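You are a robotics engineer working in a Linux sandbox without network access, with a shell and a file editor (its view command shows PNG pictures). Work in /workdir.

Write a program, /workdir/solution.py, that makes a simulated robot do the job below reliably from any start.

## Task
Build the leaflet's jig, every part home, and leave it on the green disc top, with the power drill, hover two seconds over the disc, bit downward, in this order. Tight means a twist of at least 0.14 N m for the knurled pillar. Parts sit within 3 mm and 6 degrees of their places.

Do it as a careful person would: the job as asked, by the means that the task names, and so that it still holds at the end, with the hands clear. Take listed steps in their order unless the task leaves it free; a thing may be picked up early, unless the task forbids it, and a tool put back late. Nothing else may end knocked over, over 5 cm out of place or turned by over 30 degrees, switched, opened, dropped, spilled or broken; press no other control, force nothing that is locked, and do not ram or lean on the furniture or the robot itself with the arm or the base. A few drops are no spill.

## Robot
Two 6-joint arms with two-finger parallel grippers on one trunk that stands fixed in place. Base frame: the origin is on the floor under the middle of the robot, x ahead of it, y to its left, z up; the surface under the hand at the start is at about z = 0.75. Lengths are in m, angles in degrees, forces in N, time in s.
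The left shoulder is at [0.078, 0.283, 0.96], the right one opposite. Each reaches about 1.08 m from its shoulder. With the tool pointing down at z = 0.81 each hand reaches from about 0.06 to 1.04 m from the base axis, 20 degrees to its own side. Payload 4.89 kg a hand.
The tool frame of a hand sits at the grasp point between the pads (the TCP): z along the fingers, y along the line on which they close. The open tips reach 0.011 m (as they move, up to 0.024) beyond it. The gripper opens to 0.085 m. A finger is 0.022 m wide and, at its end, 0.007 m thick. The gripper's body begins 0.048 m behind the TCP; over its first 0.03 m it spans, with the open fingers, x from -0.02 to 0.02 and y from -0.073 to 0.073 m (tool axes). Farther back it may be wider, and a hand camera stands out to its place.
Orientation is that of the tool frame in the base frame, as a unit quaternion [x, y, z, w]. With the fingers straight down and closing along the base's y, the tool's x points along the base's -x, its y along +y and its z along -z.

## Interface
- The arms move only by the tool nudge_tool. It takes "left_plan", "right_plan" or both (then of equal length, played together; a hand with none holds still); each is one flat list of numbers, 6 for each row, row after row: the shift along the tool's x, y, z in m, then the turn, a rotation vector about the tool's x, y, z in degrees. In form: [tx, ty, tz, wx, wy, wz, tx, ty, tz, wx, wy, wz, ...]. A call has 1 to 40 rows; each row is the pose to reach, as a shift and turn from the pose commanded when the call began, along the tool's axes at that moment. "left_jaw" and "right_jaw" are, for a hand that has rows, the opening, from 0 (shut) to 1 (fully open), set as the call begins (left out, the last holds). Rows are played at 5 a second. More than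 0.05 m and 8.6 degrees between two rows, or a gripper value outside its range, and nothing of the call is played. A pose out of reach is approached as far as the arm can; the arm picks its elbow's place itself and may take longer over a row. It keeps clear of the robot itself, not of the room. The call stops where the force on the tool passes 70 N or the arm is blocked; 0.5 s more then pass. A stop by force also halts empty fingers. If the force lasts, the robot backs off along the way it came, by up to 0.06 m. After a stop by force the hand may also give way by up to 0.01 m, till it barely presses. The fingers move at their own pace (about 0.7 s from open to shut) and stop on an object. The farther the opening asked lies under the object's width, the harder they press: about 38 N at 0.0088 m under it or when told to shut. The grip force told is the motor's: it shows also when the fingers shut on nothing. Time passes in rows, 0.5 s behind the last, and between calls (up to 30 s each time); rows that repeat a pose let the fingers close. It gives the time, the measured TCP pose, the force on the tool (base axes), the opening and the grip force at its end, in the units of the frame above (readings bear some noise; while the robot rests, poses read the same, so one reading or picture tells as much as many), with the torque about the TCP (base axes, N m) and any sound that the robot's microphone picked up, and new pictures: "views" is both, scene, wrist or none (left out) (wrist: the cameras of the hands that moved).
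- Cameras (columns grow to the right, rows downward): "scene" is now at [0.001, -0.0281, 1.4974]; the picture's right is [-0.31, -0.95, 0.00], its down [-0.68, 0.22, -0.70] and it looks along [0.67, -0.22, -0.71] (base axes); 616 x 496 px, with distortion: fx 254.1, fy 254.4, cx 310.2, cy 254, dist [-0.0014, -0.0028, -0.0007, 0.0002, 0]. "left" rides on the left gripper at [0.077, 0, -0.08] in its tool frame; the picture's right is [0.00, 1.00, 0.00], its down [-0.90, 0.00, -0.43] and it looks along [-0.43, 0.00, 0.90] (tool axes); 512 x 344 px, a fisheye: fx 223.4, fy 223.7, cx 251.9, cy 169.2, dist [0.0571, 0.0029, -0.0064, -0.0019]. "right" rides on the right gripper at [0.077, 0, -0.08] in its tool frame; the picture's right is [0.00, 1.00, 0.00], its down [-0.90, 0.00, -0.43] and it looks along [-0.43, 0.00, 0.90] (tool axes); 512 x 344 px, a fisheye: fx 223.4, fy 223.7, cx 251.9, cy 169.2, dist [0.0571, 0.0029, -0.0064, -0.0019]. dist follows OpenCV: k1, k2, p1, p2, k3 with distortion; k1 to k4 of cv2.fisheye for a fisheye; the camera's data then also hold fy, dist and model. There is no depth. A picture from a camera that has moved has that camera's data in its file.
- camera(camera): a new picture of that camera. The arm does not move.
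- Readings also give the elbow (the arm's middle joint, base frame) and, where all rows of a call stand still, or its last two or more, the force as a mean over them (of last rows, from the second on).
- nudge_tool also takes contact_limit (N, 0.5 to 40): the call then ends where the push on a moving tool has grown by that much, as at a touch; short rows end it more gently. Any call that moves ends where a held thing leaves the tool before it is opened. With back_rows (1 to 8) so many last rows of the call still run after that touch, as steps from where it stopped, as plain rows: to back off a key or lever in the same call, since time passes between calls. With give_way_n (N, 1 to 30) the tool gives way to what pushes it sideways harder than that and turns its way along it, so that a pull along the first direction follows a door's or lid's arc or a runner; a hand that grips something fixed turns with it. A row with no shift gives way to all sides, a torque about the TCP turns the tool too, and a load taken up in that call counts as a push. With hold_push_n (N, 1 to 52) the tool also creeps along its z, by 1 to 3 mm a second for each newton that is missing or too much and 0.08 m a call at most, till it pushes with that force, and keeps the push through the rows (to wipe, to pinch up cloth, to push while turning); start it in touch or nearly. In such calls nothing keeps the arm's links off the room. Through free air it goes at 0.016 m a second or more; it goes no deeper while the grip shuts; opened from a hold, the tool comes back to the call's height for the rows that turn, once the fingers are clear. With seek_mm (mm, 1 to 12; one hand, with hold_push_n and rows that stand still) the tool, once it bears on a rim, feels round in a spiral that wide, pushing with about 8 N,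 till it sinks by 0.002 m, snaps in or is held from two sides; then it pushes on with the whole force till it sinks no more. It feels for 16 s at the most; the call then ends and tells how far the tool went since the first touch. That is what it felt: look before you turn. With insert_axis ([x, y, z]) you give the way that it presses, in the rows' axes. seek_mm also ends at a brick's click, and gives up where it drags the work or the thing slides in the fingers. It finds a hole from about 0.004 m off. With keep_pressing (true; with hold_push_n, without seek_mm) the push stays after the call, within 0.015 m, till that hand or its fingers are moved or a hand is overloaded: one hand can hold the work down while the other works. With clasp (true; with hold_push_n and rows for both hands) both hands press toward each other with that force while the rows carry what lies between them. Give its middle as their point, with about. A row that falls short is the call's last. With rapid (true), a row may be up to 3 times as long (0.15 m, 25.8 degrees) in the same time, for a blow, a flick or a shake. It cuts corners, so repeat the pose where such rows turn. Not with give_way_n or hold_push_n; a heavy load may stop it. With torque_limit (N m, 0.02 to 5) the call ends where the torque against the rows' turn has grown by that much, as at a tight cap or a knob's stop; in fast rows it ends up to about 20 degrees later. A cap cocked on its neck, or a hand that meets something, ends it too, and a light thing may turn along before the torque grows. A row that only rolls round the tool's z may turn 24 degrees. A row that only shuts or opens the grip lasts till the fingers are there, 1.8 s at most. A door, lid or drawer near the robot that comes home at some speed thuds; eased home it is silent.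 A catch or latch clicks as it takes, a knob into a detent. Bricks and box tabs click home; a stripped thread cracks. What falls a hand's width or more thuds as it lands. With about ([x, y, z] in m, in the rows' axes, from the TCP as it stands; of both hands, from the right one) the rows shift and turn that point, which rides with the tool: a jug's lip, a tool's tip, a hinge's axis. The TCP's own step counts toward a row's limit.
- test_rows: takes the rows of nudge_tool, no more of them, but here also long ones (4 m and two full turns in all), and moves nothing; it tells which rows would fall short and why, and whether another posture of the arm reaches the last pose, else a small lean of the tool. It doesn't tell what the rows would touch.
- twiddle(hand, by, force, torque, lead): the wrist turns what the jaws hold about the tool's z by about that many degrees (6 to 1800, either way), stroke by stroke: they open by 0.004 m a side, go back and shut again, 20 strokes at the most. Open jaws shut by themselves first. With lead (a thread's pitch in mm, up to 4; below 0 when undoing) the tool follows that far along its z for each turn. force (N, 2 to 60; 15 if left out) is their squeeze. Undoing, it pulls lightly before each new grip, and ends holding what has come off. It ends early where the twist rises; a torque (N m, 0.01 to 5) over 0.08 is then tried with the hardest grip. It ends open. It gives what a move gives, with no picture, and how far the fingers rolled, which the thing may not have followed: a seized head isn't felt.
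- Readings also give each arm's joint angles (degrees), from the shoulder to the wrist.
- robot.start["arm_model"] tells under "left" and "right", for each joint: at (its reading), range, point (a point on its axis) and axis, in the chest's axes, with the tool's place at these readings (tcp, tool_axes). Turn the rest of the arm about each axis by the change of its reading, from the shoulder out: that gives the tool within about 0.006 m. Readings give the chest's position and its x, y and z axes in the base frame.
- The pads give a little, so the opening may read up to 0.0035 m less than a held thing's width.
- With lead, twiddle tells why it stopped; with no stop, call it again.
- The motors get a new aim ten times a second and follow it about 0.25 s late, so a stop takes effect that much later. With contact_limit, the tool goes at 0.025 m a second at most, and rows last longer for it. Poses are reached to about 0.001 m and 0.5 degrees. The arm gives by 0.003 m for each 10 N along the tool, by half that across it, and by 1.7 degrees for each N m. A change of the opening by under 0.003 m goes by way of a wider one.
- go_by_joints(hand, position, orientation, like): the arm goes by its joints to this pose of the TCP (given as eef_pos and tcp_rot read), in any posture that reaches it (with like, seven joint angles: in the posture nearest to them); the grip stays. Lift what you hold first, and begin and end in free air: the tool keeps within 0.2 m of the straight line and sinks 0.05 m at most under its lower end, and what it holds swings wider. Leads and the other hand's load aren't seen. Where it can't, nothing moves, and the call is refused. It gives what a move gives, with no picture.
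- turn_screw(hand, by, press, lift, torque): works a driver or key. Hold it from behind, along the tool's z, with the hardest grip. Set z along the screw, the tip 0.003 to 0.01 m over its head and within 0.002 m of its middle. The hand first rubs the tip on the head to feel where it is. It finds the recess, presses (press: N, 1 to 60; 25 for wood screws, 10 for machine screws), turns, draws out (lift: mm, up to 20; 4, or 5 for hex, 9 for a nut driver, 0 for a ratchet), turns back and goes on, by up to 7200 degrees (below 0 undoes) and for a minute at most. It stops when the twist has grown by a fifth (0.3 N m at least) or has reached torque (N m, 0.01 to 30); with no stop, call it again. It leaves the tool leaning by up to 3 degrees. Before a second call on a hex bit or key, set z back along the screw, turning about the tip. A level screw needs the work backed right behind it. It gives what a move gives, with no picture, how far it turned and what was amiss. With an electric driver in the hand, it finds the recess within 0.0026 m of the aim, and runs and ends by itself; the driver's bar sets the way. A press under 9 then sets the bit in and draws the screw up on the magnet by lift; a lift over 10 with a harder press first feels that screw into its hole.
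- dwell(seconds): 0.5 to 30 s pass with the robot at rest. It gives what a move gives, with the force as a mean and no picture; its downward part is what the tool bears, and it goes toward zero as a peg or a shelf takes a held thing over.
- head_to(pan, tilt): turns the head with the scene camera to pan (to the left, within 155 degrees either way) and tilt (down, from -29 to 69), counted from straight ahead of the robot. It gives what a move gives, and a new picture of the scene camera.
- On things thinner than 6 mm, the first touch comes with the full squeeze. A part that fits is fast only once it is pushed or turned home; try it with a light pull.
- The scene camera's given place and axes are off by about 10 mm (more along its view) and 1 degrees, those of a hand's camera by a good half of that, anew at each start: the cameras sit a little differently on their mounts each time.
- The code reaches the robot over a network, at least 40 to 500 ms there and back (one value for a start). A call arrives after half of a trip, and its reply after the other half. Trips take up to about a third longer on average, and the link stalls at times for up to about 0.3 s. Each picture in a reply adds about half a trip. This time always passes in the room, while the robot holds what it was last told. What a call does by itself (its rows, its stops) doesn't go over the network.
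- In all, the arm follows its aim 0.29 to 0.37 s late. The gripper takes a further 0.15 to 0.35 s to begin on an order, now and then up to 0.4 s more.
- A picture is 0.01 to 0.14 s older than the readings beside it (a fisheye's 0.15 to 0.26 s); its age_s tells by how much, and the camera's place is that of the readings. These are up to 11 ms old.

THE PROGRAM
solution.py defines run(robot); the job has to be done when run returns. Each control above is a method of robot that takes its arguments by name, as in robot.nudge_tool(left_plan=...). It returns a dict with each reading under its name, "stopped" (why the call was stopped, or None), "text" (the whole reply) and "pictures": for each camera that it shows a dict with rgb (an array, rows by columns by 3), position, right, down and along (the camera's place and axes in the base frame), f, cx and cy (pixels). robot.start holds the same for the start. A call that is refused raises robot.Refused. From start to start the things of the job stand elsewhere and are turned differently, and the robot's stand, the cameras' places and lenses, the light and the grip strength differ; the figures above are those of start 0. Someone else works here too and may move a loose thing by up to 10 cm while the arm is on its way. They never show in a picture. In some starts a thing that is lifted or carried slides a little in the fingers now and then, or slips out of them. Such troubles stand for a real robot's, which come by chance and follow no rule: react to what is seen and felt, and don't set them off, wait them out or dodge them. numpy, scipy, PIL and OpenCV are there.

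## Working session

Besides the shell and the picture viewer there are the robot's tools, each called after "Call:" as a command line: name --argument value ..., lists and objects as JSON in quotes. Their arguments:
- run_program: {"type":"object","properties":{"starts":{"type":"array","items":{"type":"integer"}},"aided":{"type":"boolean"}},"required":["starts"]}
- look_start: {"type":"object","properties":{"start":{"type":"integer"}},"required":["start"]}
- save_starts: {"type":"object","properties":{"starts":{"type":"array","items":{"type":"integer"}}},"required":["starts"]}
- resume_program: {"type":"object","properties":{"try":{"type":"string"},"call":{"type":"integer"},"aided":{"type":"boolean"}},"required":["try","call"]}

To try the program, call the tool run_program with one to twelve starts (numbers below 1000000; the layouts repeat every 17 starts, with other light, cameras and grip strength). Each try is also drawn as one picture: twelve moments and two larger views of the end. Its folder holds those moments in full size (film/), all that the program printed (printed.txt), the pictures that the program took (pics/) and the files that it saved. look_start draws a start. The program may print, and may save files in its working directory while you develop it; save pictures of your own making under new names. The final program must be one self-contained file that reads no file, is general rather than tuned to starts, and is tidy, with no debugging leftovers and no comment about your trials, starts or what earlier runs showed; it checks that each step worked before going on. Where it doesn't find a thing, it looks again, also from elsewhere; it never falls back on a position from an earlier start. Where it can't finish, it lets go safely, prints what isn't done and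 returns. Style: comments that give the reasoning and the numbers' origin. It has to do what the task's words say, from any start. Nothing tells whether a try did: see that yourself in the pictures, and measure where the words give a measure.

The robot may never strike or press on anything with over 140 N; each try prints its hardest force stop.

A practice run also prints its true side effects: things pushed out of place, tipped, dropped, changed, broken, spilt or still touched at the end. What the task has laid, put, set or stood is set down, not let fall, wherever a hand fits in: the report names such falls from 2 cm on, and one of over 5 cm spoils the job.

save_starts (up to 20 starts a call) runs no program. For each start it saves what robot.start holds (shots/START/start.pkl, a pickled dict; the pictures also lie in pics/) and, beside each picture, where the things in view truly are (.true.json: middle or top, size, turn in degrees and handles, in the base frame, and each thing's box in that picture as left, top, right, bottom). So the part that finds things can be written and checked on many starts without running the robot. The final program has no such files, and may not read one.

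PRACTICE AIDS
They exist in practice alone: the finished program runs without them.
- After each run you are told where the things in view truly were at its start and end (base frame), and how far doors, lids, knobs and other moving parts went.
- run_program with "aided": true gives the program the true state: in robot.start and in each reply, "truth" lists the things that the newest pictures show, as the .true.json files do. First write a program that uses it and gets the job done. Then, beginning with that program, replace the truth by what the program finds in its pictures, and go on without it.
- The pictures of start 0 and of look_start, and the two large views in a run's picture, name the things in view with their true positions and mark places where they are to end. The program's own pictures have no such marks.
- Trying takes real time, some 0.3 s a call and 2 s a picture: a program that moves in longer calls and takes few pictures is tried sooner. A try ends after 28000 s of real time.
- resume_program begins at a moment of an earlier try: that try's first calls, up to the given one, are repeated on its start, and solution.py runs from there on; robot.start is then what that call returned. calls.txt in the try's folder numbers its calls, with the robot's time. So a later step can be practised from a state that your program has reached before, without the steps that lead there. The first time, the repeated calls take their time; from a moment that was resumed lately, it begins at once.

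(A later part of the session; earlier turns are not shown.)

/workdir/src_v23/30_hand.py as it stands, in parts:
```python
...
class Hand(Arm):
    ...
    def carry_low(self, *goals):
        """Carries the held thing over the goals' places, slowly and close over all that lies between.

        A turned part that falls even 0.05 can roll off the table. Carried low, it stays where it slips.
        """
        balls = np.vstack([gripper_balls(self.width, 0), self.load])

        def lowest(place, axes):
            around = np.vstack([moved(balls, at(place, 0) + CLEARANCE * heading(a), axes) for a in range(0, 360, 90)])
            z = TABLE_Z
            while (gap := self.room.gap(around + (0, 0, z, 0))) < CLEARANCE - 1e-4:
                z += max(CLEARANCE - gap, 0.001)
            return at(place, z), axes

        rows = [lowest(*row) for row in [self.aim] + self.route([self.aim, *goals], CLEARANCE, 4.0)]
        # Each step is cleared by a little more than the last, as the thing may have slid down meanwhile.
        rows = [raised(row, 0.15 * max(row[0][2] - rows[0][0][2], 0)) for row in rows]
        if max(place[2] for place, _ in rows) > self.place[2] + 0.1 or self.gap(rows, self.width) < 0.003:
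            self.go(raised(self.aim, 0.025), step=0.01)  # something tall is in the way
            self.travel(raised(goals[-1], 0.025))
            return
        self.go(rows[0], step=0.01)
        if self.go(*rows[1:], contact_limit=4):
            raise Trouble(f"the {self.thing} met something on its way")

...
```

Call:
run_program --starts '[78,79,80,81,82,83,84,85,86,88,90,93]' --aided true

```text
start 78: the program ran to its end; ended at 778 s after 370 calls; force stops 0; side effects: none; picture: runs/032_start78/film.png
truly, at the start (base frame, m): green disc top top [0.764, -0.382, 0.997], turned 1.0 degrees; jig base middle [0.765, 0.26, 0.777], turned -90.0 degrees; jig bridge middle [0.682, 0.26, 0.776], turned -90.0 degrees; knurled pillar middle [0.514, 0.24, 0.771], turned 105.0 degrees; drill bush middle [0.529, 0.07, 0.762], turned -48.0 degrees; knurled pillar middle [0.605, 0.295, 0.78], turned 0.0 degrees; drill bush middle [0.505, 0.356, 0.762], turned 32.0 degrees; power drill middle [0.951, 0.043, 0.888], turned 161.0 degrees; round green disc middle [0.764, -0.382, 0.888], turned 1.0 degrees
truly, at the end (base frame, m): green disc top top [0.764, -0.382, 0.997], turned 1.0 degrees; jig base middle [0.78, -0.463, 1.004], turned 3.0 degrees; jig bridge middle [0.781, -0.463, 1.032], turned 3.0 degrees; knurled pillar middle [0.842, -0.46, 1.022], turned 170.0 degrees; drill bush middle [0.803, -0.462, 1.038], turned -65.0 degrees; knurled pillar middle [0.718, -0.467, 1.022], turned 132.0 degrees; drill bush middle [0.759, -0.465, 1.038], turned 11.0 degrees; power drill middle [0.951, 0.047, 0.888], turned 161.0 degrees; round green disc middle [0.764, -0.382, 0.888], turned 1.0 degrees
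truly, parts that move: drill chuck turns from 0 (shut) to 360 (open) degrees: 0 at the start, 0 to 0 on the way, -0 at the end; drill torque collar turns from 0 (shut) to 240 (open) degrees: 240 at the start, 240 to 240 on the way, 240 at the end; drill trigger slides from 0 (shut) to 9 (open) mm: -0 at the start, -0 to -0 on the way, -0 at the end; battery release button turns from 0 (shut) to 12 (open) degrees: -0 at the start, -0 to -0 on the way, -0 at the end; drill speed switch slides from 0 (shut) to 12 (open) mm: 0 at the start, 0 to 0 on the way, 0 at the end; drill direction switch slides from -5 (shut) to 5 (open) mm: 5 at the start, 5 to 5 on the way, 5 at the end
fit bush: the bush 1 slipped out of the fingers

start 79: the program ran to its end; ended at 868 s after 389 calls; force stops 0; side effects: none; picture: runs/032_start79/film.png
truly, at the start (base frame, m): green disc top top [0.756, -0.433, 0.997], turned 2.0 degrees; jig base middle [0.765, 0.26, 0.777], turned -90.0 degrees; jig bridge middle [0.682, 0.26, 0.776], turned -90.0 degrees; knurled pillar middle [0.489, 0.335, 0.771], turned -150.0 degrees; drill bush middle [0.527, 0.142, 0.762], turned 80.0 degrees; knurled pillar middle [0.511, 0.402, 0.771], turned 26.0 degrees; drill bush middle [0.5, 0.193, 0.762], turned -101.0 degrees; power drill middle [0.918, 0.062, 0.888], turned 176.0 degrees; round green disc middle [0.757, -0.433, 0.888], turned 2.0 degrees
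truly, at the end (base frame, m): green disc top top [0.756, -0.433, 0.997], turned 2.0 degrees; jig base middle [0.765, -0.523, 1.004], turned -1.0 degrees; jig bridge middle [0.766, -0.524, 1.032], turned -1.0 degrees; knurled pillar middle [0.703, -0.522, 1.022], turned -22.0 degrees; drill bush middle [0.744, -0.523, 1.038], turned 66.0 degrees; drill bush middle [0.788, -0.524, 1.038], turned -115.0 degrees; power drill middle [0.915, 0.061, 0.888], turned 177.0 degrees; round green disc middle [0.757, -0.433, 0.888], turned 2.0 degrees
truly, parts that move: drill chuck turns from 0 (shut) to 360 (open) degrees: 0 at the start, 0 to 0 on the way, 0 at the end; drill torque collar turns from 0 (shut) to 240 (open) degrees: 240 at the start, 240 to 240 on the way, 240 at the end; drill speed switch slides from 0 (shut) to 12 (open) mm: 0 at the start, 0 to 0 on the way, 0 at the end; drill trigger slides from 0 (shut) to 9 (open) mm: -0 at the start, -0 to -0 on the way, -0 at the end; battery release button turns from 0 (shut) to 12 (open) degrees: -0 at the start, -0 to -0 on the way, -0 at the end; drill direction switch slides from -5 (shut) to 5 (open) mm: 5 at the start, 5 to 5 on the way, 5 at the end
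fit bridge: the bridge does not go down over the pins
fit bush: the bush 2 slipped out of the fingers

start 80: the program ran to its end; ended at 953 s after 404 calls; force stops 0; side effects: none; picture: runs/032_start80/film.png
truly, at the start (base frame, m): green disc top top [0.768, -0.463, 0.997], turned 5.0 degrees; jig base middle [0.765, 0.21, 0.777], turned -90.0 degrees; jig bridge middle [0.682, 0.21, 0.776], turned -90.0 degrees; knurled pillar middle [0.503, 0.338, 0.771], turned 106.0 degrees; drill bush middle [0.605, 0.175, 0.77], turned 0.0 degrees; knurled pillar middle [0.501, 0.27, 0.771], turned -58.0 degrees; drill bush middle [0.526, 0.155, 0.762], turned 54.0 degrees; power drill middle [0.934, 0.031, 0.888], turned -176.0 degrees; round green disc middle [0.769, -0.463, 0.888], turned 5.0 degrees
truly, at the end (base frame, m): green disc top top [0.768, -0.463, 0.997], turned 5.0 degrees; jig base middle [0.753, 0.214, 0.777], turned -108.0 degrees; jig bridge middle [0.753, 0.214, 0.804], turned -108.0 degrees; knurled pillar middle [0.734, 0.155, 0.794], turned 50.0 degrees; drill bush middle [0.761, 0.239, 0.817], turned 100.0 degrees; knurled pillar middle [0.772, 0.273, 0.794], turned -37.0 degrees; drill bush middle [0.526, 0.155, 0.762], turned 54.0 degrees; power drill middle [0.934, 0.031, 0.888], turned -176.0 degrees; round green disc middle [0.769, -0.463, 0.888], turned 5.0 degrees
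truly, parts that move: drill chuck turns from 0 (shut) to 360 (open) degrees: 0 at the start, 0 to 0 on the way, 0 at the end; drill torque collar turns from 0 (shut) to 240 (open) degrees: 240 at the start, 240 to 240 on the way, 240 at the end; drill speed switch slides from 0 (shut) to 12 (open) mm: 0 at the start, 0 to 0 on the way, 0 at the end; battery release button turns from 0 (shut) to 12 (open) degrees: -0 at the start, -0 to -0 on the way, -0 at the end; drill trigger slides from 0 (shut) to 9 (open) mm: -0 at the start, -0 to -0 on the way, -0 at the end; drill direction switch slides from -5 (shut) to 5 (open) mm: 5 at the start, 5 to 5 on the way, 5 at the end
fit pillar: the pillar 2 did not go in
fit bridge: the bridge slipped out of the fingers
fit bush: the bush 1 slipped out of the fingers
fit bush: the bush did not click in
fit bush: the bush 1 slipped out of the fingers
fit bush: the bush did not click in
fit bush: there is no room to take the fallen bush 1
fit bush: there is no room to take the fallen bush 1
fit bush: there is no room to take the fallen bush 1
fit bush: there is no room to take the fallen bush 1
Not done: fit bush, fit bush, jig to disc, hover drill

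start 81: the program ran to its end; ended at 814 s after 366 calls; force stops 0; side effects: none; picture: runs/032_start81/film.png
truly, at the start (base frame, m): green disc top top [0.765, -0.35, 0.997], turned 0.0 degrees; jig base middle [0.765, 0.31, 0.777], turned -90.0 degrees; jig bridge middle [0.682, 0.31, 0.776], turned -90.0 degrees; knurled pillar middle [0.605, 0.405, 0.78], turned 0.0 degrees; drill bush middle [0.565, 0.117, 0.762], turned -20.0 degrees; knurled pillar middle [0.524, 0.328, 0.771], turned -4.0 degrees; drill bush middle [0.523, 0.28, 0.762], turned -147.0 degrees; power drill middle [0.976, 0.104, 0.888], turned 147.0 degrees; round green disc middle [0.766, -0.35, 0.888], turned 0.0 degrees
truly, at the end (base frame, m): green disc top top [0.765, -0.35, 0.997], turned 0.0 degrees; jig base middle [0.795, -0.435, 1.004], turned 5.0 degrees; jig bridge middle [0.794, -0.435, 1.032], turned 5.0 degrees; knurled pillar middle [0.733, -0.44, 1.022], turned 135.0 degrees; drill bush middle [0.816, -0.433, 1.038], turned -16.0 degrees; drill bush middle [0.772, -0.437, 1.038], turned -152.0 degrees; power drill middle [0.975, 0.108, 0.888], turned 147.0 degrees; round green disc middle [0.766, -0.35, 0.888], turned 0.0 degrees
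truly, parts that move: drill chuck turns from 0 (shut) to 360 (open) degrees: 0 at the start, 0 to 0 on the way, 0 at the end; drill torque collar turns from 0 (shut) to 240 (open) degrees: 240 at the start, 240 to 240 on the way, 240 at the end; drill speed switch slides from 0 (shut) to 12 (open) mm: 0 at the start, 0 to 0 on the way, 0 at the end; drill trigger slides from 0 (shut) to 9 (open) mm: -0 at the start, -0 to -0 on the way, -0 at the end; battery release button turns from 0 (shut) to 12 (open) degrees: -0 at the start, -0 to -0 on the way, -0 at the end; drill direction switch slides from -5 (shut) to 5 (open) mm: 5 at the start, 5 to 5 on the way, 5 at the end
fit bridge: there is no room to grip the bridge

start 82: the program ran to its end; ended at 738 s after 332 calls; force stops 0; side effects: none; picture: runs/032_start82/film.png
truly, at the start (base frame, m): green disc top top [0.831, -0.414, 0.997], turned 0.0 degrees; jig base middle [0.815, 0.26, 0.777], turned -90.0 degrees; jig bridge middle [0.732, 0.26, 0.776], turned -90.0 degrees; knurled pillar middle [0.655, 0.355, 0.78], turned 0.0 degrees; drill bush middle [0.573, 0.27, 0.762], turned 156.0 degrees; knurled pillar middle [0.655, 0.295, 0.78], turned 0.0 degrees; drill bush middle [0.581, 0.127, 0.762], turned 143.0 degrees; power drill middle [0.856, 0.017, 0.888], turned 147.0 degrees; round green disc middle [0.832, -0.414, 0.888], turned 0.0 degrees
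truly, at the end (base frame, m): green disc top top [0.831, -0.414, 0.997], turned 0.0 degrees; jig base middle [0.833, -0.503, 1.004], turned 0.0 degrees; jig bridge middle [0.832, -0.503, 1.032], turned 0.0 degrees; knurled pillar middle [0.895, -0.503, 1.022], turned 67.0 degrees; drill bush middle [0.81, -0.503, 1.038], turned 157.0 degrees; knurled pillar middle [0.771, -0.503, 1.022], turned -170.0 degrees; drill bush middle [0.854, -0.503, 1.038], turned 157.0 degrees; power drill middle [0.854, 0.02, 0.888], turned 147.0 degrees; round green disc middle [0.832, -0.414, 0.888], turned 0.0 degrees
truly, parts that move: drill chuck turns from 0 (shut) to 360 (open) degrees: 0 at the start, 0 to 0 on the way, 0 at the end; drill torque collar turns from 0 (shut) to 240 (open) degrees: 240 at the start, 240 to 240 on the way, 240 at the end; drill speed switch slides from 0 (shut) to 12 (open) mm: 0 at the start, 0 to 0 on the way, 0 at the end; drill trigger slides from 0 (shut) to 9 (open) mm: -0 at the start, -0 to -0 on the way, -0 at the end; battery release button turns from 0 (shut) to 12 (open) degrees: -0 at the start, -0 to -0 on the way, -0 at the end; drill direction switch slides from -5 (shut) to 5 (open) mm: 5 at the start, 5 to 5 on the way, 5 at the end

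start 83: the program ran to its end; ended at 747 s after 330 calls; force stops 0; side effects: none; picture: runs/032_start83/film.png
truly, at the start (base frame, m): green disc top top [0.757, -0.474, 0.997], turned 2.0 degrees; jig base middle [0.765, 0.21, 0.777], turned -90.0 degrees; jig bridge middle [0.682, 0.21, 0.776], turned -90.0 degrees; knurled pillar middle [0.503, 0.287, 0.771], turned 108.0 degrees; drill bush middle [0.533, 0.223, 0.762], turned 114.0 degrees; knurled pillar middle [0.605, 0.245, 0.78], turned 0.0 degrees; drill bush middle [0.501, -0.046, 0.762], turned 50.0 degrees; power drill middle [0.866, -0.059, 0.888], turned 177.0 degrees; round green disc middle [0.757, -0.474, 0.888], turned 2.0 degrees; drill chuck middle [0.741, -0.052, 0.948], turned to 0.0 degrees (shut 0.0, open 360.0)
truly, at the end (base frame, m): green disc top top [0.757, -0.474, 0.997], turned 2.0 degrees; jig base middle [0.754, -0.564, 1.004], turned -5.0 degrees; jig bridge middle [0.754, -0.564, 1.032], turned -5.0 degrees; drill bush middle [0.732, -0.562, 1.038], turned 108.0 degrees; knurled pillar middle [0.692, -0.558, 1.022], turned 125.0 degrees; drill bush middle [0.776, -0.566, 1.038], turned 50.0 degrees; power drill middle [0.864, -0.062, 0.888], turned 176.0 degrees; round green disc middle [0.757, -0.474, 0.888], turned 2.0 degrees
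truly, parts that move: drill chuck turns from 0 (shut) to 360 (open) degrees: 0 at the start, 0 to 0 on the way, -0 at the end; drill torque collar turns from 0 (shut) to 240 (open) degrees: 240 at the start, 240 to 240 on the way, 240 at the end; drill speed switch slides from 0 (shut) to 12 (open) mm: 0 at the start, 0 to 0 on the way, 0 at the end; drill trigger slides from 0 (shut) to 9 (open) mm: -0 at the start, -0 to -0 on the way, -0 at the end; battery release button turns from 0 (shut) to 12 (open) degrees: -0 at the start, -0 to -0 on the way, -0 at the end; drill direction switch slides from -5 (shut) to 5 (open) mm: 5 at the start, 5 to 5 on the way, 5 at the end

start 84: the program ran to its end; ended at 706 s after 328 calls; force stops 0; side effects: none; picture: runs/032_start84/film.png
truly, at the start (base frame, m): green disc top top [0.731, -0.406, 0.997], turned -4.0 degrees; jig base middle [0.715, 0.26, 0.777], turned -90.0 degrees; jig bridge middle [0.632, 0.26, 0.776], turned -90.0 degrees; knurled pillar middle [0.457, 0.247, 0.771], turned 10.0 degrees; drill bush middle [0.458, 0.086, 0.762], turned 87.0 degrees; knurled pillar middle [0.555, 0.295, 0.78], turned 0.0 degrees; drill bush middle [0.446, 0.295, 0.762], turned 72.0 degrees; power drill middle [0.925, 0.015, 0.888], turned 174.0 degrees; round green disc middle [0.731, -0.406, 0.888], turned -4.0 degrees; drill chuck middle [0.801, 0.028, 0.948], turned to 0.0 degrees (shut 0.0, open 360.0)
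truly, at the end (base frame, m): green disc top top [0.731, -0.406, 0.997], turned -4.0 degrees; jig base middle [0.735, -0.497, 1.004], turned -179.0 degrees; jig bridge middle [0.735, -0.497, 1.032], turned -179.0 degrees; knurled pillar middle [0.673, -0.498, 1.022], turned -52.0 degrees; drill bush middle [0.713, -0.498, 1.038], turned -91.0 degrees; drill bush middle [0.757, -0.497, 1.038], turned -110.0 degrees; power drill middle [0.919, 0.015, 0.888], turned 173.0 degrees; round green disc middle [0.731, -0.406, 0.888], turned -4.0 degrees
truly, parts that move: drill chuck turns from 0 (shut) to 360 (open) degrees: 0 at the start, 0 to 0 on the way, -0 at the end; drill torque collar turns from 0 (shut) to 240 (open) degrees: 240 at the start, 240 to 240 on the way, 240 at the end; drill speed switch slides from 0 (shut) to 12 (open) mm: 0 at the start, 0 to 0 on the way, 0 at the end; battery release button turns from 0 (shut) to 12 (open) degrees: -0 at the start, -0 to -0 on the way, -0 at the end; drill trigger slides from 0 (shut) to 9 (open) mm: -0 at the start, -0 to -0 on the way, -0 at the end; drill direction switch slides from -5 (shut) to 5 (open) mm: 5 at the start, 5 to 5 on the way, 5 at the end
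fit bush: the fingers missed the bush 1

start 85: the program ran to its end; ended at 787 s after 363 calls; force stops 0; side effects: none; picture: runs/032_start85/film.png
truly, at the start (base frame, m): green disc top top [0.735, -0.425, 0.997], turned -1.0 degrees; jig base middle [0.715, 0.26, 0.777], turned -90.0 degrees; jig bridge middle [0.632, 0.26, 0.776], turned -90.0 degrees; knurled pillar middle [0.555, 0.355, 0.78], turned 0.0 degrees; drill bush middle [0.521, 0.032, 0.762], turned 64.0 degrees; knurled pillar middle [0.463, 0.342, 0.771], turned 148.0 degrees; drill bush middle [0.448, 0.207, 0.762], turned -125.0 degrees; power drill middle [0.861, 0.141, 0.888], turned 173.0 degrees; round green disc middle [0.736, -0.425, 0.888], turned -1.0 degrees; drill chuck middle [0.738, 0.156, 0.948], turned to 0.0 degrees (shut 0.0, open 360.0)
truly, at the end (base frame, m): green disc top top [0.735, -0.425, 0.997], turned -1.0 degrees; jig base middle [0.744, -0.519, 1.004], turned -1.0 degrees; jig bridge middle [0.744, -0.519, 1.032], turned -1.0 degrees; knurled pillar middle [0.682, -0.518, 1.022], turned 128.0 degrees; drill bush middle [0.766, -0.52, 1.038], turned 66.0 degrees; drill bush middle [0.722, -0.519, 1.038], turned -113.0 degrees; power drill middle [0.861, 0.14, 0.888], turned 173.0 degrees; round green disc middle [0.736, -0.425, 0.888], turned -1.0 degrees
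truly, parts that move: drill chuck turns from 0 (shut) to 360 (open) degrees: 0 at the start, 0 to 0 on the way, 0 at the end; drill torque collar turns from 0 (shut) to 240 (open) degrees: 240 at the start, 240 to 240 on the way, 240 at the end; drill speed switch slides from 0 (shut) to 12 (open) mm: 0 at the start, 0 to 0 on the way, 0 at the end; drill trigger slides from 0 (shut) to 9 (open) mm: -0 at the start, -0 to -0 on the way, -0 at the end; battery release button turns from 0 (shut) to 12 (open) degrees: -0 at the start, -0 to -0 on the way, -0 at the end; drill direction switch slides from -5 (shut) to 5 (open) mm: 5 at the start, 5 to 5 on the way, 5 at the end
fit bridge: there is no room to grip the bridge

start 86: the program ran to its end; ended at 885 s after 352 calls; force stops 0; side effects: none; picture: runs/032_start86/film.png
truly, at the start (base frame, m): green disc top top [0.822, -0.344, 0.997], turned 1.0 degrees; jig base middle [0.815, 0.26, 0.777], turned -90.0 degrees; jig bridge middle [0.732, 0.26, 0.776], turned -90.0 degrees; knurled pillar middle [0.542, 0.134, 0.771], turned -170.0 degrees; drill bush middle [0.544, 0.301, 0.762], turned 20.0 degrees; knurled pillar middle [0.538, 0.374, 0.771], turned 143.0 degrees; drill bush middle [0.655, 0.165, 0.77], turned 0.0 degrees; power drill middle [0.978, 0.063, 0.888], turned 176.0 degrees; round green disc middle [0.823, -0.344, 0.888], turned 1.0 degrees
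truly, at the end (base frame, m): green disc top top [0.822, -0.344, 0.997], turned 1.0 degrees; jig base middle [0.846, -0.432, 1.004], turned 5.0 degrees; jig bridge middle [0.846, -0.433, 1.032], turned 5.0 degrees; knurled pillar middle [0.907, -0.427, 1.022], turned -106.0 degrees; drill bush middle [0.868, -0.431, 1.038], turned 28.0 degrees; knurled pillar middle [0.784, -0.438, 1.022], turned -80.0 degrees; drill bush middle [0.824, -0.435, 1.038], turned 9.0 degrees; power drill middle [0.972, 0.065, 0.888], turned 175.0 degrees; round green disc middle [0.823, -0.344, 0.888], turned 1.0 degrees
truly, parts that move: drill chuck turns from 0 (shut) to 360 (open) degrees: 0 at the start, 0 to 0 on the way, 0 at the end; drill torque collar turns from 0 (shut) to 240 (open) degrees: 240 at the start, 240 to 240 on the way, 240 at the end; drill speed switch slides from 0 (shut) to 12 (open) mm: 0 at the start, 0 to 0 on the way, 0 at the end; drill trigger slides from 0 (shut) to 9 (open) mm: -0 at the start, -0 to -0 on the way, -0 at the end; battery release button turns from 0 (shut) to 12 (open) degrees: -0 at the start, -0 to -0 on the way, -0 at the end; drill direction switch slides from -5 (shut) to 5 (open) mm: 5 at the start, 5 to 5 on the way, 5 at the end
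jig to disc: the base slipped out of the fingers

start 88: the program ran to its end; ended at 798 s after 377 calls; force stops 0; side effects: none; picture: runs/032_start88/film.png
truly, at the start (base frame, m): green disc top top [0.754, -0.404, 0.997], turned 2.0 degrees; jig base middle [0.765, 0.26, 0.777], turned -90.0 degrees; jig bridge middle [0.682, 0.26, 0.776], turned -90.0 degrees; knurled pillar middle [0.526, 0.236, 0.771], turned -79.0 degrees; drill bush middle [0.605, 0.225, 0.77], turned 0.0 degrees; knurled pillar middle [0.505, 0.09, 0.771], turned 124.0 degrees; drill bush middle [0.516, 0.313, 0.762], turned 115.0 degrees; power drill middle [0.851, 0.038, 0.888], turned 151.0 degrees; round green disc middle [0.755, -0.404, 0.888], turned 2.0 degrees
truly, at the end (base frame, m): green disc top top [0.754, -0.404, 0.997], turned 2.0 degrees; jig base middle [0.75, -0.499, 1.004], turned 0.0 degrees; jig bridge middle [0.749, -0.499, 1.032], turned 1.0 degrees; knurled pillar middle [0.688, -0.499, 1.022], turned 49.0 degrees; drill bush middle [0.727, -0.499, 1.038], turned 1.0 degrees; drill bush middle [0.771, -0.498, 1.038], turned 113.0 degrees; power drill middle [0.851, 0.039, 0.888], turned 151.0 degrees; round green disc middle [0.755, -0.404, 0.888], turned 2.0 degrees
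truly, parts that move: drill chuck turns from 0 (shut) to 360 (open) degrees: 0 at the start, 0 to 0 on the way, -0 at the end; drill torque collar turns from 0 (shut) to 240 (open) degrees: 240 at the start, 240 to 240 on the way, 240 at the end; drill speed switch slides from 0 (shut) to 12 (open) mm: 0 at the start, 0 to 0 on the way, 0 at the end; drill trigger slides from 0 (shut) to 9 (open) mm: -0 at the start, -0 to -0 on the way, -0 at the end; battery release button turns from 0 (shut) to 12 (open) degrees: -0 at the start, -0 to -0 on the way, -0 at the end; drill direction switch slides from -5 (shut) to 5 (open) mm: 5 at the start, 5 to 5 on the way, 5 at the end
jig to disc: the base shifted in the fingers
jig to disc: the base slipped out of the fingers

start 90: the program ran to its end; ended at 837 s after 393 calls; force stops 0; side effects: none; picture: runs/032_start90/film.png
truly, at the start (base frame, m): green disc top top [0.878, -0.462, 0.997], turned 2.0 degrees; jig base middle [0.865, 0.21, 0.777], turned -90.0 degrees; jig bridge middle [0.782, 0.21, 0.776], turned -90.0 degrees; knurled pillar middle [0.596, 0.313, 0.771], turned 152.0 degrees; drill bush middle [0.636, 0.18, 0.762], turned -162.0 degrees; knurled pillar middle [0.705, 0.245, 0.78], turned 0.0 degrees; drill bush middle [0.71, 0.033, 0.762], turned 155.0 degrees; power drill middle [1.03, -0.005, 0.888], turned 148.0 degrees; round green disc middle [0.878, -0.462, 0.888], turned 2.0 degrees
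truly, at the end (base frame, m): green disc top top [0.878, -0.462, 0.997], turned 2.0 degrees; jig base middle [0.88, -0.554, 1.004], turned -4.0 degrees; jig bridge middle [0.88, -0.555, 1.032], turned -4.0 degrees; knurled pillar middle [0.942, -0.558, 1.022], turned -155.0 degrees; drill bush middle [0.858, -0.553, 1.038], turned -160.0 degrees; knurled pillar middle [0.818, -0.55, 1.022], turned 124.0 degrees; drill bush middle [0.902, -0.556, 1.038], turned 153.0 degrees; power drill middle [1.035, -0.01, 0.888], turned 147.0 degrees; round green disc middle [0.878, -0.462, 0.888], turned 2.0 degrees
truly, parts that move: drill chuck turns from 0 (shut) to 360 (open) degrees: 0 at the start, 0 to 0 on the way, 0 at the end; drill torque collar turns from 0 (shut) to 240 (open) degrees: 240 at the start, 240 to 240 on the way, 240 at the end; drill speed switch slides from 0 (shut) to 12 (open) mm: 0 at the start, 0 to 0 on the way, 0 at the end; drill trigger slides from 0 (shut) to 9 (open) mm: -0 at the start, -0 to -0 on the way, -0 at the end; battery release button turns from 0 (shut) to 12 (open) degrees: -0 at the start, -0 to -0 on the way, -0 at the end; drill direction switch slides from -5 (shut) to 5 (open) mm: 5 at the start, 5 to 5 on the way, 5 at the end
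fit bridge: the bridge slipped out of the fingers

start 93: the program ran to its end; ended at 775 s after 345 calls; force stops 0; side effects: none; picture: runs/032_start93/film.png
truly, at the start (base frame, m): green disc top top [0.836, -0.462, 0.997], turned 0.0 degrees; jig base middle [0.815, 0.16, 0.777], turned -90.0 degrees; jig bridge middle [0.732, 0.16, 0.776], turned -90.0 degrees; knurled pillar middle [0.655, 0.255, 0.78], turned 0.0 degrees; drill bush middle [0.543, 0.099, 0.762], turned 2.0 degrees; knurled pillar middle [0.552, 0.145, 0.771], turned -159.0 degrees; drill bush middle [0.578, -0.082, 0.762], turned 64.0 degrees; power drill middle [1.02, -0.025, 0.888], turned 150.0 degrees; round green disc middle [0.836, -0.462, 0.888], turned 0.0 degrees
truly, at the end (base frame, m): green disc top top [0.836, -0.462, 0.997], turned 0.0 degrees; jig base middle [0.839, -0.56, 1.004], turned -4.0 degrees; jig bridge middle [0.839, -0.56, 1.032], turned -4.0 degrees; knurled pillar middle [0.778, -0.556, 1.022], turned 126.0 degrees; drill bush middle [0.817, -0.559, 1.038], turned -2.0 degrees; drill bush middle [0.861, -0.562, 1.038], turned 64.0 degrees; power drill middle [1.021, -0.025, 0.888], turned 149.0 degrees; round green disc middle [0.836, -0.462, 0.888], turned 0.0 degrees
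truly, parts that move: drill chuck turns from 0 (shut) to 360 (open) degrees: 0 at the start, 0 to 0 on the way, 0 at the end; drill torque collar turns from 0 (shut) to 240 (open) degrees: 240 at the start, 240 to 240 on the way, 240 at the end; drill speed switch slides from 0 (shut) to 12 (open) mm: 0 at the start, 0 to 0 on the way, 0 at the end; drill trigger slides from 0 (shut) to 9 (open) mm: -0 at the start, -0 to -0 on the way, -0 at the end; battery release button turns from 0 (shut) to 12 (open) degrees: -0 at the start, -0 to -0 on the way, -0 at the end; drill direction switch slides from -5 (shut) to 5 (open) mm: 5 at the start, 5 to 5 on the way, 5 at the end
```

```bash
cd /workdir; sed -n '/==== fit_bridge/,$p' runs/032_start80/log.txt | grep -E "!!!!|TRUE (drill bush|jig br|jig base)|fit_part|over_seat [-0-9N]|face|enter/|fit_bush/rest|heard|carry_low|grasp/rest" | sed -E 's/T=\[[^]]*\] //; s/, /,/g; s/contact_limit/cl/; s/ +/ /g; s#[a-z_]+/([a-z_]+/[a-z_]+ )#\1#' | cut -c1-210 | head -90
```

```text
 TRUE jig base [0.751,0.214,0.777] yaw -108.0 tilt 0
 TRUE jig bridge [0.68,0.211,0.776] yaw -92.0 tilt 0
 face 0.94 -0.19
525.8 l fit_bridge/grasp/rest n=3 0.031 p=[0.6813,0.212,0.7975] yaw=-92.1 lean=0.4 F=[-1.2,0.1,1.1] w=0.0399 g=29.8 
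527.7 l carry_low/go n=4 p=[0.6812,0.2123,0.819] yaw=-92.1 lean=0.5 F=[0.9,-1.2,-1.2] w=0.0399 g=29.9 
531.5 l carry_low/go n=6 {'cl': 4} p=[0.6756,0.2415,0.8252] yaw=-108.1 lean=0.2 F=[0.3,-0.4,-0.3] w=0.0307 g=0.0 ['stopped in row 6 (left hand): the held thing left the tool; the commanded pose is now the measu
533.1 l fit_bridge/carry_low/check/rest n=3 p=[0.6756,0.2415,0.8252] yaw=-108.1 lean=0.2 F=[0.0,-0.2,-0.2] w=0.0307 g=0.0 
535.1 l carry_low/go/let_go/rest n=3 0.056 p=[0.6756,0.2415,0.8252] yaw=-108.1 lean=0.2 F=[-0.1,-0.1,0.1] w=0.0563 g=0.1 
!!!! fit bridge: the bridge slipped out of the fingers
 TRUE jig base [0.752,0.214,0.777] yaw -108.0 tilt 0
 TRUE jig bridge [0.676,0.241,0.776] yaw -108.0 tilt 0
 face 0.93 -0.19
553.8 l fit_bridge/grasp/rest n=3 0.031 p=[0.6769,0.2423,0.7952] yaw=-108.1 lean=0.2 F=[0.0,-0.2,0.2] w=0.0401 g=30.0 
555.8 l carry_low/go n=4 p=[0.6765,0.2421,0.8187] yaw=-108.0 lean=0.1 F=[0.3,0.1,-2.8] w=0.0401 g=30.1 
557.9 l carry_low/go n=5 {'cl': 4} p=[0.6759,0.2395,0.8176] yaw=-107.6 lean=0.1 F=[-0.3,0.4,-2.1] w=0.0401 g=29.9 
 TRUE jig bridge [0.675,0.238,0.798] yaw -108.0 tilt 0
560.2 l carry_low/go n=2 p=[0.6761,0.2402,0.8183] yaw=-107.5 lean=0.1 F=[0.2,-0.9,-2.0] w=0.0401 g=30.4 
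566.3 l carry_low/go n=12 {'cl': 4} p=[0.7521,0.2152,0.8537] yaw=-107.5 lean=0.1 F=[0.5,0.0,-1.4] w=0.0401 g=29.6 
567.8 l enter/go n=2 p=[0.7524,0.2165,0.8542] yaw=-107.5 lean=0.1 F=[0.1,0.2,-2.1] w=0.0401 g=29.9 
571.3 l fit_bridge/feel/go n=13 {'cl': 4} p=[0.7527,0.2165,0.8233] yaw=-107.6 lean=0.1 F=[0.1,-0.4,0.1] w=0.0401 g=30.1 ["stopped in row 13 (left hand): the force on the tool changed by as much as was asked; th
 TRUE jig bridge [0.752,0.215,0.804] yaw -108.0 tilt 0
 TRUE drill bush [0.606,0.175,0.77] yaw 0.0 tilt 0
 fit_part [0.6063,0.1757,0.776] tilt 0 az 0 [0.66,0.63] 
615.8 l fit_bush/grasp/rest n=3 0.015 p=[0.6066,0.1754,0.7957] yaw=-0.1 lean=0.0 F=[0.0,0.0,0.2] w=0.0238 g=28.9 
617.7 l carry_low/go n=3 p=[0.6072,0.1752,0.8161] yaw=-0.1 lean=0.0 F=[0.2,0.4,0.4] w=0.0143 g=0.0 
618.8 l fit_bush/carry_low/check/rest n=3 p=[0.6072,0.1752,0.816] yaw=-0.1 lean=0.0 F=[-0.0,-0.4,0.4] w=0.0143 g=0.0 ['stopped in row 1 (left hand): the held thing left the tool; the commanded pose is now the m
621.0 l carry_low/go/let_go/rest n=3 0.046 p=[0.6072,0.1752,0.816] yaw=-0.1 lean=0.0 F=[0.0,0.1,-0.2] w=0.0461 g=0.1 
!!!! fit bush: the bush 1 slipped out of the fingers
 TRUE drill bush [0.605,0.173,0.774] yaw 1.0 tilt 15
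 fit_part [0.606,0.1722,0.776] tilt 0 az 0 [0.61,0.49] 
658.5 l fit_bush/grasp/rest n=3 0.015 p=[0.6066,0.1714,0.7965] yaw=0.0 lean=0.2 F=[0.0,0.6,-0.0] w=0.0258 g=32.7 
660.6 l carry_low/go n=4 p=[0.606,0.1716,0.8165] yaw=0.0 lean=0.1 F=[-0.1,0.8,-0.8] w=0.0258 g=33.1 
667.9 l carry_low/go n=20 {'cl': 4} p=[0.7208,0.2214,0.8628] yaw=-79.7 lean=0.0 F=[1.5,0.0,-0.9] w=0.0258 g=32.4 
670.9 l carry_low/go n=8 {'cl': 4} p=[0.7596,0.238,0.8641] yaw=-107.6 lean=0.1 F=[-0.3,-0.7,0.2] w=0.0258 g=32.9 
 TRUE drill bush [0.761,0.239,0.842] yaw -106.0 tilt 15
 TRUE drill bush [0.526,0.155,0.762] yaw 54.0 tilt 0
673.0 l enter/go n=2 p=[0.7595,0.2379,0.8641] yaw=-107.6 lean=0.1 F=[0.2,-0.4,-1.2] w=0.0258 g=32.8 
675.8 l fit_bush/feel/go n=12 {'cl': 4} p=[0.7587,0.2365,0.8442] yaw=-107.6 lean=0.1 F=[-1.0,-0.3,-0.1] w=0.0253 g=33.1 ["stopped in row 9 (left hand): the force on the tool changed by as much as was asked; the
677.9 l fit_bush/rest n=5 {'hold_push_n': 14} p=[0.759,0.2358,0.8417] yaw=-107.6 lean=0.3 F=[-2.8,-1.5,10.8] w=0.0239 g=27.6 
 over_seat 9.6
!!!! fit bush: the bush did not click in
 TRUE drill bush [0.758,0.232,0.817] yaw -99.0 tilt 35
 over_seat 10.3
 fit_part [0.7556,0.2312,0.8257] tilt 39 az 132 [0.26,0.56] 
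741.6 l fit_bush/take_part/grasp/rest n=3 0.008 p=[0.751,0.2356,0.8492] yaw=-227.9 lean=19.7 F=[-2.6,0.5,8.1] w=0.0193 g=30.1 
743.5 l fit_bush/take_part/carry_low/go n=3 p=[0.7515,0.2361,0.856] yaw=-227.9 lean=19.6 F=[-0.6,-0.3,-0.1] w=0.0067 g=0.2 ['stopped in row 3 (left hand): the held thing left the tool; the commanded pose is now
745.2 l stand_up/carry_low/check/rest n=3 p=[0.7515,0.2361,0.8559] yaw=-227.9 lean=19.6 F=[-0.2,0.1,0.1] w=0.0067 g=0.2 
747.5 l carry_low/go/let_go/rest n=3 0.037 p=[0.7515,0.2361,0.8559] yaw=-227.9 lean=19.6 F=[0.2,-0.1,0.0] w=0.0369 g=0.1 
!!!! fit bush: the bush 1 slipped out of the fingers
 TRUE jig bridge [0.753,0.214,0.804] yaw -108.0 tilt 0
 TRUE drill bush [0.758,0.232,0.817] yaw -98.0 tilt 37
 fit_part [0.7583,0.228,0.817] tilt 0 az 0 [0.4,0.35] 
795.4 l fit_bush/grasp/rest n=3 0.015 p=[0.7581,0.2283,0.8366] yaw=60.1 lean=0.4 F=[-1.7,0.8,-0.2] w=0.0225 g=29.9 
797.5 l carry_low/go n=3 p=[0.7587,0.2281,0.8569] yaw=60.0 lean=0.4 F=[-0.1,-0.4,-0.4] w=0.0225 g=30.0 
802.6 l carry_low/go n=20 {'cl': 4} p=[0.7593,0.2322,0.8564] yaw=-17.9 lean=0.3 F=[-0.1,-0.2,-0.3] w=0.0225 g=30.3 
807.8 l carry_low/go n=20 {'cl': 4} p=[0.7598,0.2357,0.8562] yaw=-95.8 lean=0.3 F=[0.0,-0.1,-0.9] w=0.0225 g=29.5 
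809.6 l carry_low/go n=4 {'cl': 4} p=[0.7593,0.237,0.857] yaw=-107.4 lean=0.4 F=[-0.2,-0.4,-0.2] w=0.0225 g=29.8 
 TRUE jig base [0.753,0.214,0.777] yaw -108.0 tilt 0
 TRUE jig bridge [0.754,0.214,0.804] yaw -108.0 tilt 0
 TRUE drill bush [0.759,0.234,0.839] yaw 99.0 tilt 35
 TRUE drill bush [0.526,0.155,0.762] yaw 54.0 tilt 0
811.9 l enter/go n=2 p=[0.7603,0.2366,0.8564] yaw=-107.4 lean=0.4 F=[0.4,0.3,-0.4] w=0.0225 g=30.3 
814.6 l fit_bush/feel/go n=10 {'cl': 4} p=[0.7604,0.2371,0.8393] yaw=-107.4 lean=0.3 F=[0.8,1.0,-0.3] w=0.0225 g=29.6 ["stopped in row 9 (left hand): the force on the tool changed by as much as was asked; the c
816.7 l fit_bush/rest n=5 {'hold_push_n': 14} p=[0.7609,0.2386,0.8378] yaw=-107.4 lean=0.2 F=[-0.2,3.1,10.7] w=0.0225 g=30.0 
 over_seat 10.4
!!!! fit bush: the bush did not click in
 TRUE drill bush [0.761,0.239,0.817] yaw 102.0 tilt 41
 over_seat 10.1
 TRUE drill bush [0.761,0.239,0.817] yaw 100.0 tilt 37
 fit_part [0.7735,0.2387,0.8048] tilt 35 az 130 [0.11,0.48] 
!!!! fit bush: there is no room to take the fallen bush 1
 fit_part [0.7735,0.2395,0.804] tilt 33 az 133 [0.1,0.49] 
!!!! fit bush: there is no room to take the fallen bush 1
 fit_part [0.7721,0.2407,0.8068] tilt 24 az 134 [0.15,0.46] 
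!!!! fit bush: there is no room to take the fallen bush 1
 fit_part [0.7723,0.2401,0.806] tilt 24 az 127 [0.15,0.45] 
!!!! fit bush: there is no room to take the fallen bush 1
!!!! Not done: fit bush,fit bush,jig to disc,hover drill
```

```bash
cd /workdir && ls && wc -l src/*.py && cat src/00_head.py
```

```text
build.sh
dev
old
pics
runs
shots
solution.py
src
src_v19
src_v20
src_v21
src_v22
src_v23
start0
  142 src/00_head.py
  243 src/10_view.py
  221 src/20_find.py
  351 src/30_hand.py
   91 src/35_drill.py
  180 src/36_jig.py
  696 src/40_job.py
 1924 total
"""Builds the leaflet's drill jig, leaves it on the green disc and hovers the drill over the disc.

The leaflet reads "screw tight, click bushes in": (1) the blue base, (2) two knurled pillars into its
outer holes, (3) the orange bridge over their pins, (4) two brass bushes into the bridge.

The left hand builds the jig on the board, the right hand serves the disc, which lies beyond the left
arm's reach. The jig and the drill pass from one hand to the other by being set down between them.
All places come from the pictures of this run. Sizes of the things and of the gripper were measured in
calibrated hand-camera pictures. Lengths are in m, angles in degrees, forces in N.
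"""
import itertools
from collections import namedtuple

import cv2
import numpy as np
from scipy import ndimage
from scipy.spatial.transform import Rotation

UP = np.array([0.0, 0.0, 1.0])
DOWN = np.array([[-1.0, 0, 0], [0, 1, 0], [0, 0, -1]])  # fingers down, camera on the robot's side

# Heights: the table is at 0.75 by the robot's description; every set-down still feels for its support.
TABLE_Z = 0.75
BOARD_Z = TABLE_Z + 0.02
BOARD_SIZE = (0.24, 0.26)
DISC_Z = TABLE_Z + 0.247
DISC_TOP_RADIUS, DISC_RADIUS = 0.262, 0.336

# holes: (place along the plate, radius). channel: the colour channel in which the plate is bright.
Plate = namedtuple("Plate", "name length width thick holes channel")
BASE = Plate("base", 0.176, 0.054, 0.014, ((-0.062, 0.0042), (-0.022, 0.0069), (0.022, 0.0069), (0.062, 0.0042)), 2)
BRIDGE = Plate("bridge", 0.160, 0.040, 0.012, ((-0.062, 0.0064), (-0.022, 0.0081), (0.022, 0.0081), (0.062, 0.0064)), 0)

# Turned parts as stacked cylinders from the foot up: (bottom, top, radius). The second one is gripped, and the
# part's middle is that one's. tilts: from upright, at which it can lie on two of its rims or lean on something.
Turned = namedtuple("Turned", "name steps middle tilts")
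PILLAR = Turned("pillar", ((0.0, 0.011, 0.004), (0.011, 0.026, 0.0125), (0.026, 0.042, 0.0056)), 0.0185,
                (0, 52, 90, 116))
BUSH = Turned("bush", ((0.0, 0.012, 0.0076), (0.012, 0.024, 0.012)), 0.018, (0, 40, 71, 90, 120, 150, 180))
THREAD_DEPTH = 0.006  # a pillar drops this far into the base before its thread bears
TIGHT = 0.14  # N m, by the task
BRIDGE_UP = 0.027  # from the base's top to the bridge's in the finished jig: knurl and bridge

# The drill in its own axes: x along the bit from the handle's middle, z up from its foot.
DRILL_MARKS = ((0.017, 0.0, 0.2317), (0.078, 0.0, 0.0357))  # orange: speed switch, battery release
DRILL_TRIGGER = np.array([0.034, 0.0, 0.152])  # orange too
DRILL_TIP = np.array([0.22, 0.0, 0.198])
DRILL_HEAD = np.array([0.026, 0.0, 0.198])  # on the bit's axis, over the centre of mass
DRILL_HANDLE = np.array([-0.004, 0.0, 0.1])  # a finger here stays 0.01 under the trigger
HEAD_WIDTH, HANDLE_DEPTH = 0.06, 0.046
HANDLE_SLANT = 7  # the handle leans toward the chuck; pads that don't match that would tip the drill

# Shapes to keep clear of, as rounded boxes in the thing's own axes: (middle, half sizes, rounding).
DRILL_SHAPE = (((0.018, 0, 0.026), (0.049, 0.028, 0.016), 0.01), ((0, 0, 0.11), (0.012, 0, 0.06), 0.02),
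               ((0, 0, 0.198), (0.06, 0, 0), 0.034), ((0.1, 0, 0.198), (0.03, 0, 0), 0.026),
               ((0.18, 0, 0.198), (0.04, 0, 0), 0.005))
BOARD_SHAPE = (((0, 0, -0.01), (BOARD_SIZE[0] / 2, BOARD_SIZE[1] / 2, 0.01), 0),)
PART_SHAPE = {PILLAR: (((0, 0, 0.003), (0, 0, 0.006), 0.015),),  # about the middle, and wide enough for any tilt
              BUSH: (((0, 0, -0.003), (0, 0, 0), 0.015),)}
PLATE_SHAPE = {p: (((0, 0, -p.thick / 2), (p.length / 2, p.width / 2, p.thick / 2), 0),) for p in (BASE, BRIDGE)}

# The gripper, by the robot's description. Shut on these parts its tips reach 0.024 beyond the TCP.
OPENING = 0.085
TIPS = 0.024
CAMERA_AT = np.array([0.077, 0.0, -0.08])
CAMERA_ALONG = np.array([-0.43, 0.0, 0.903])
GIVE = 0.0003  # of the arm along the tool, for each newton

# Of a thing that stands: a plate's place is the middle of its top face, any other thing's lies at its foot.
Pose = namedtuple("Pose", "place yaw")
Lie = namedtuple("Lie", "middle axis")  # of a turned part; the axis points from its foot to its top


class Trouble(Exception):
    """A step did not work."""


def turn(axis, degrees):
    """The rotation about "z" or "y"."""
    c, s, _ = heading(degrees)
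    return np.array([[c, -s, 0], [s, c, 0], [0, 0, 1]] if axis == "z" else [[c, 0, s], [0, 1, 0], [-s, 0, c]])


def heading(degrees):
    return np.array([np.cos(np.radians(degrees)), np.sin(np.radians(degrees)), 0.0])


def bearing(v):
    return float(np.degrees(np.arctan2(v[1], v[0])))


def wrap(degrees, period=360.0):
    return (degrees + period / 2) % period - period / 2


def unit(v):
    return v / np.linalg.norm(v)


def tilt_of(axis):
    return float(np.degrees(np.arccos(np.clip(axis[2], -1, 1))))


def at(place, z):
    """The same place at another height."""
    return np.array([place[0], place[1], z])


def apart(a, b):
    """Level distance."""
    return float(np.hypot(a[0] - b[0], a[1] - b[1]))


def tool(yaw=0.0, lean=0.0):
    """Tool axes: fingers down, leant by `lean` toward the heading `yaw`, the camera on the side behind."""
    return turn("z", yaw) @ turn("y", -lean) @ DOWN


def within(pose, point):
    """A point given in a thing's own axes."""
    return pose.place + turn("z", pose.yaw) @ point


def covers(pose, size, points):
    """Whether points lie over or under a thing of this length and width."""
    return np.all(abs((points - pose.place) @ turn("z", pose.yaw))[..., :2] < np.divide(size, 2), -1)


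def raised(goal, height):
    return goal[0] + UP * height, goal[1]


def backed(goal, distance):
    """The tool pose drawn back along the fingers."""
    return goal[0] - goal[1][:, 2] * distance, goal[1]


def finger_reach(width):
    """How far the tips reach beyond the TCP: they move on an arc, from 0.011 when open."""
    return TIPS + 0.001 - 0.014 * (width / OPENING) ** 2
```

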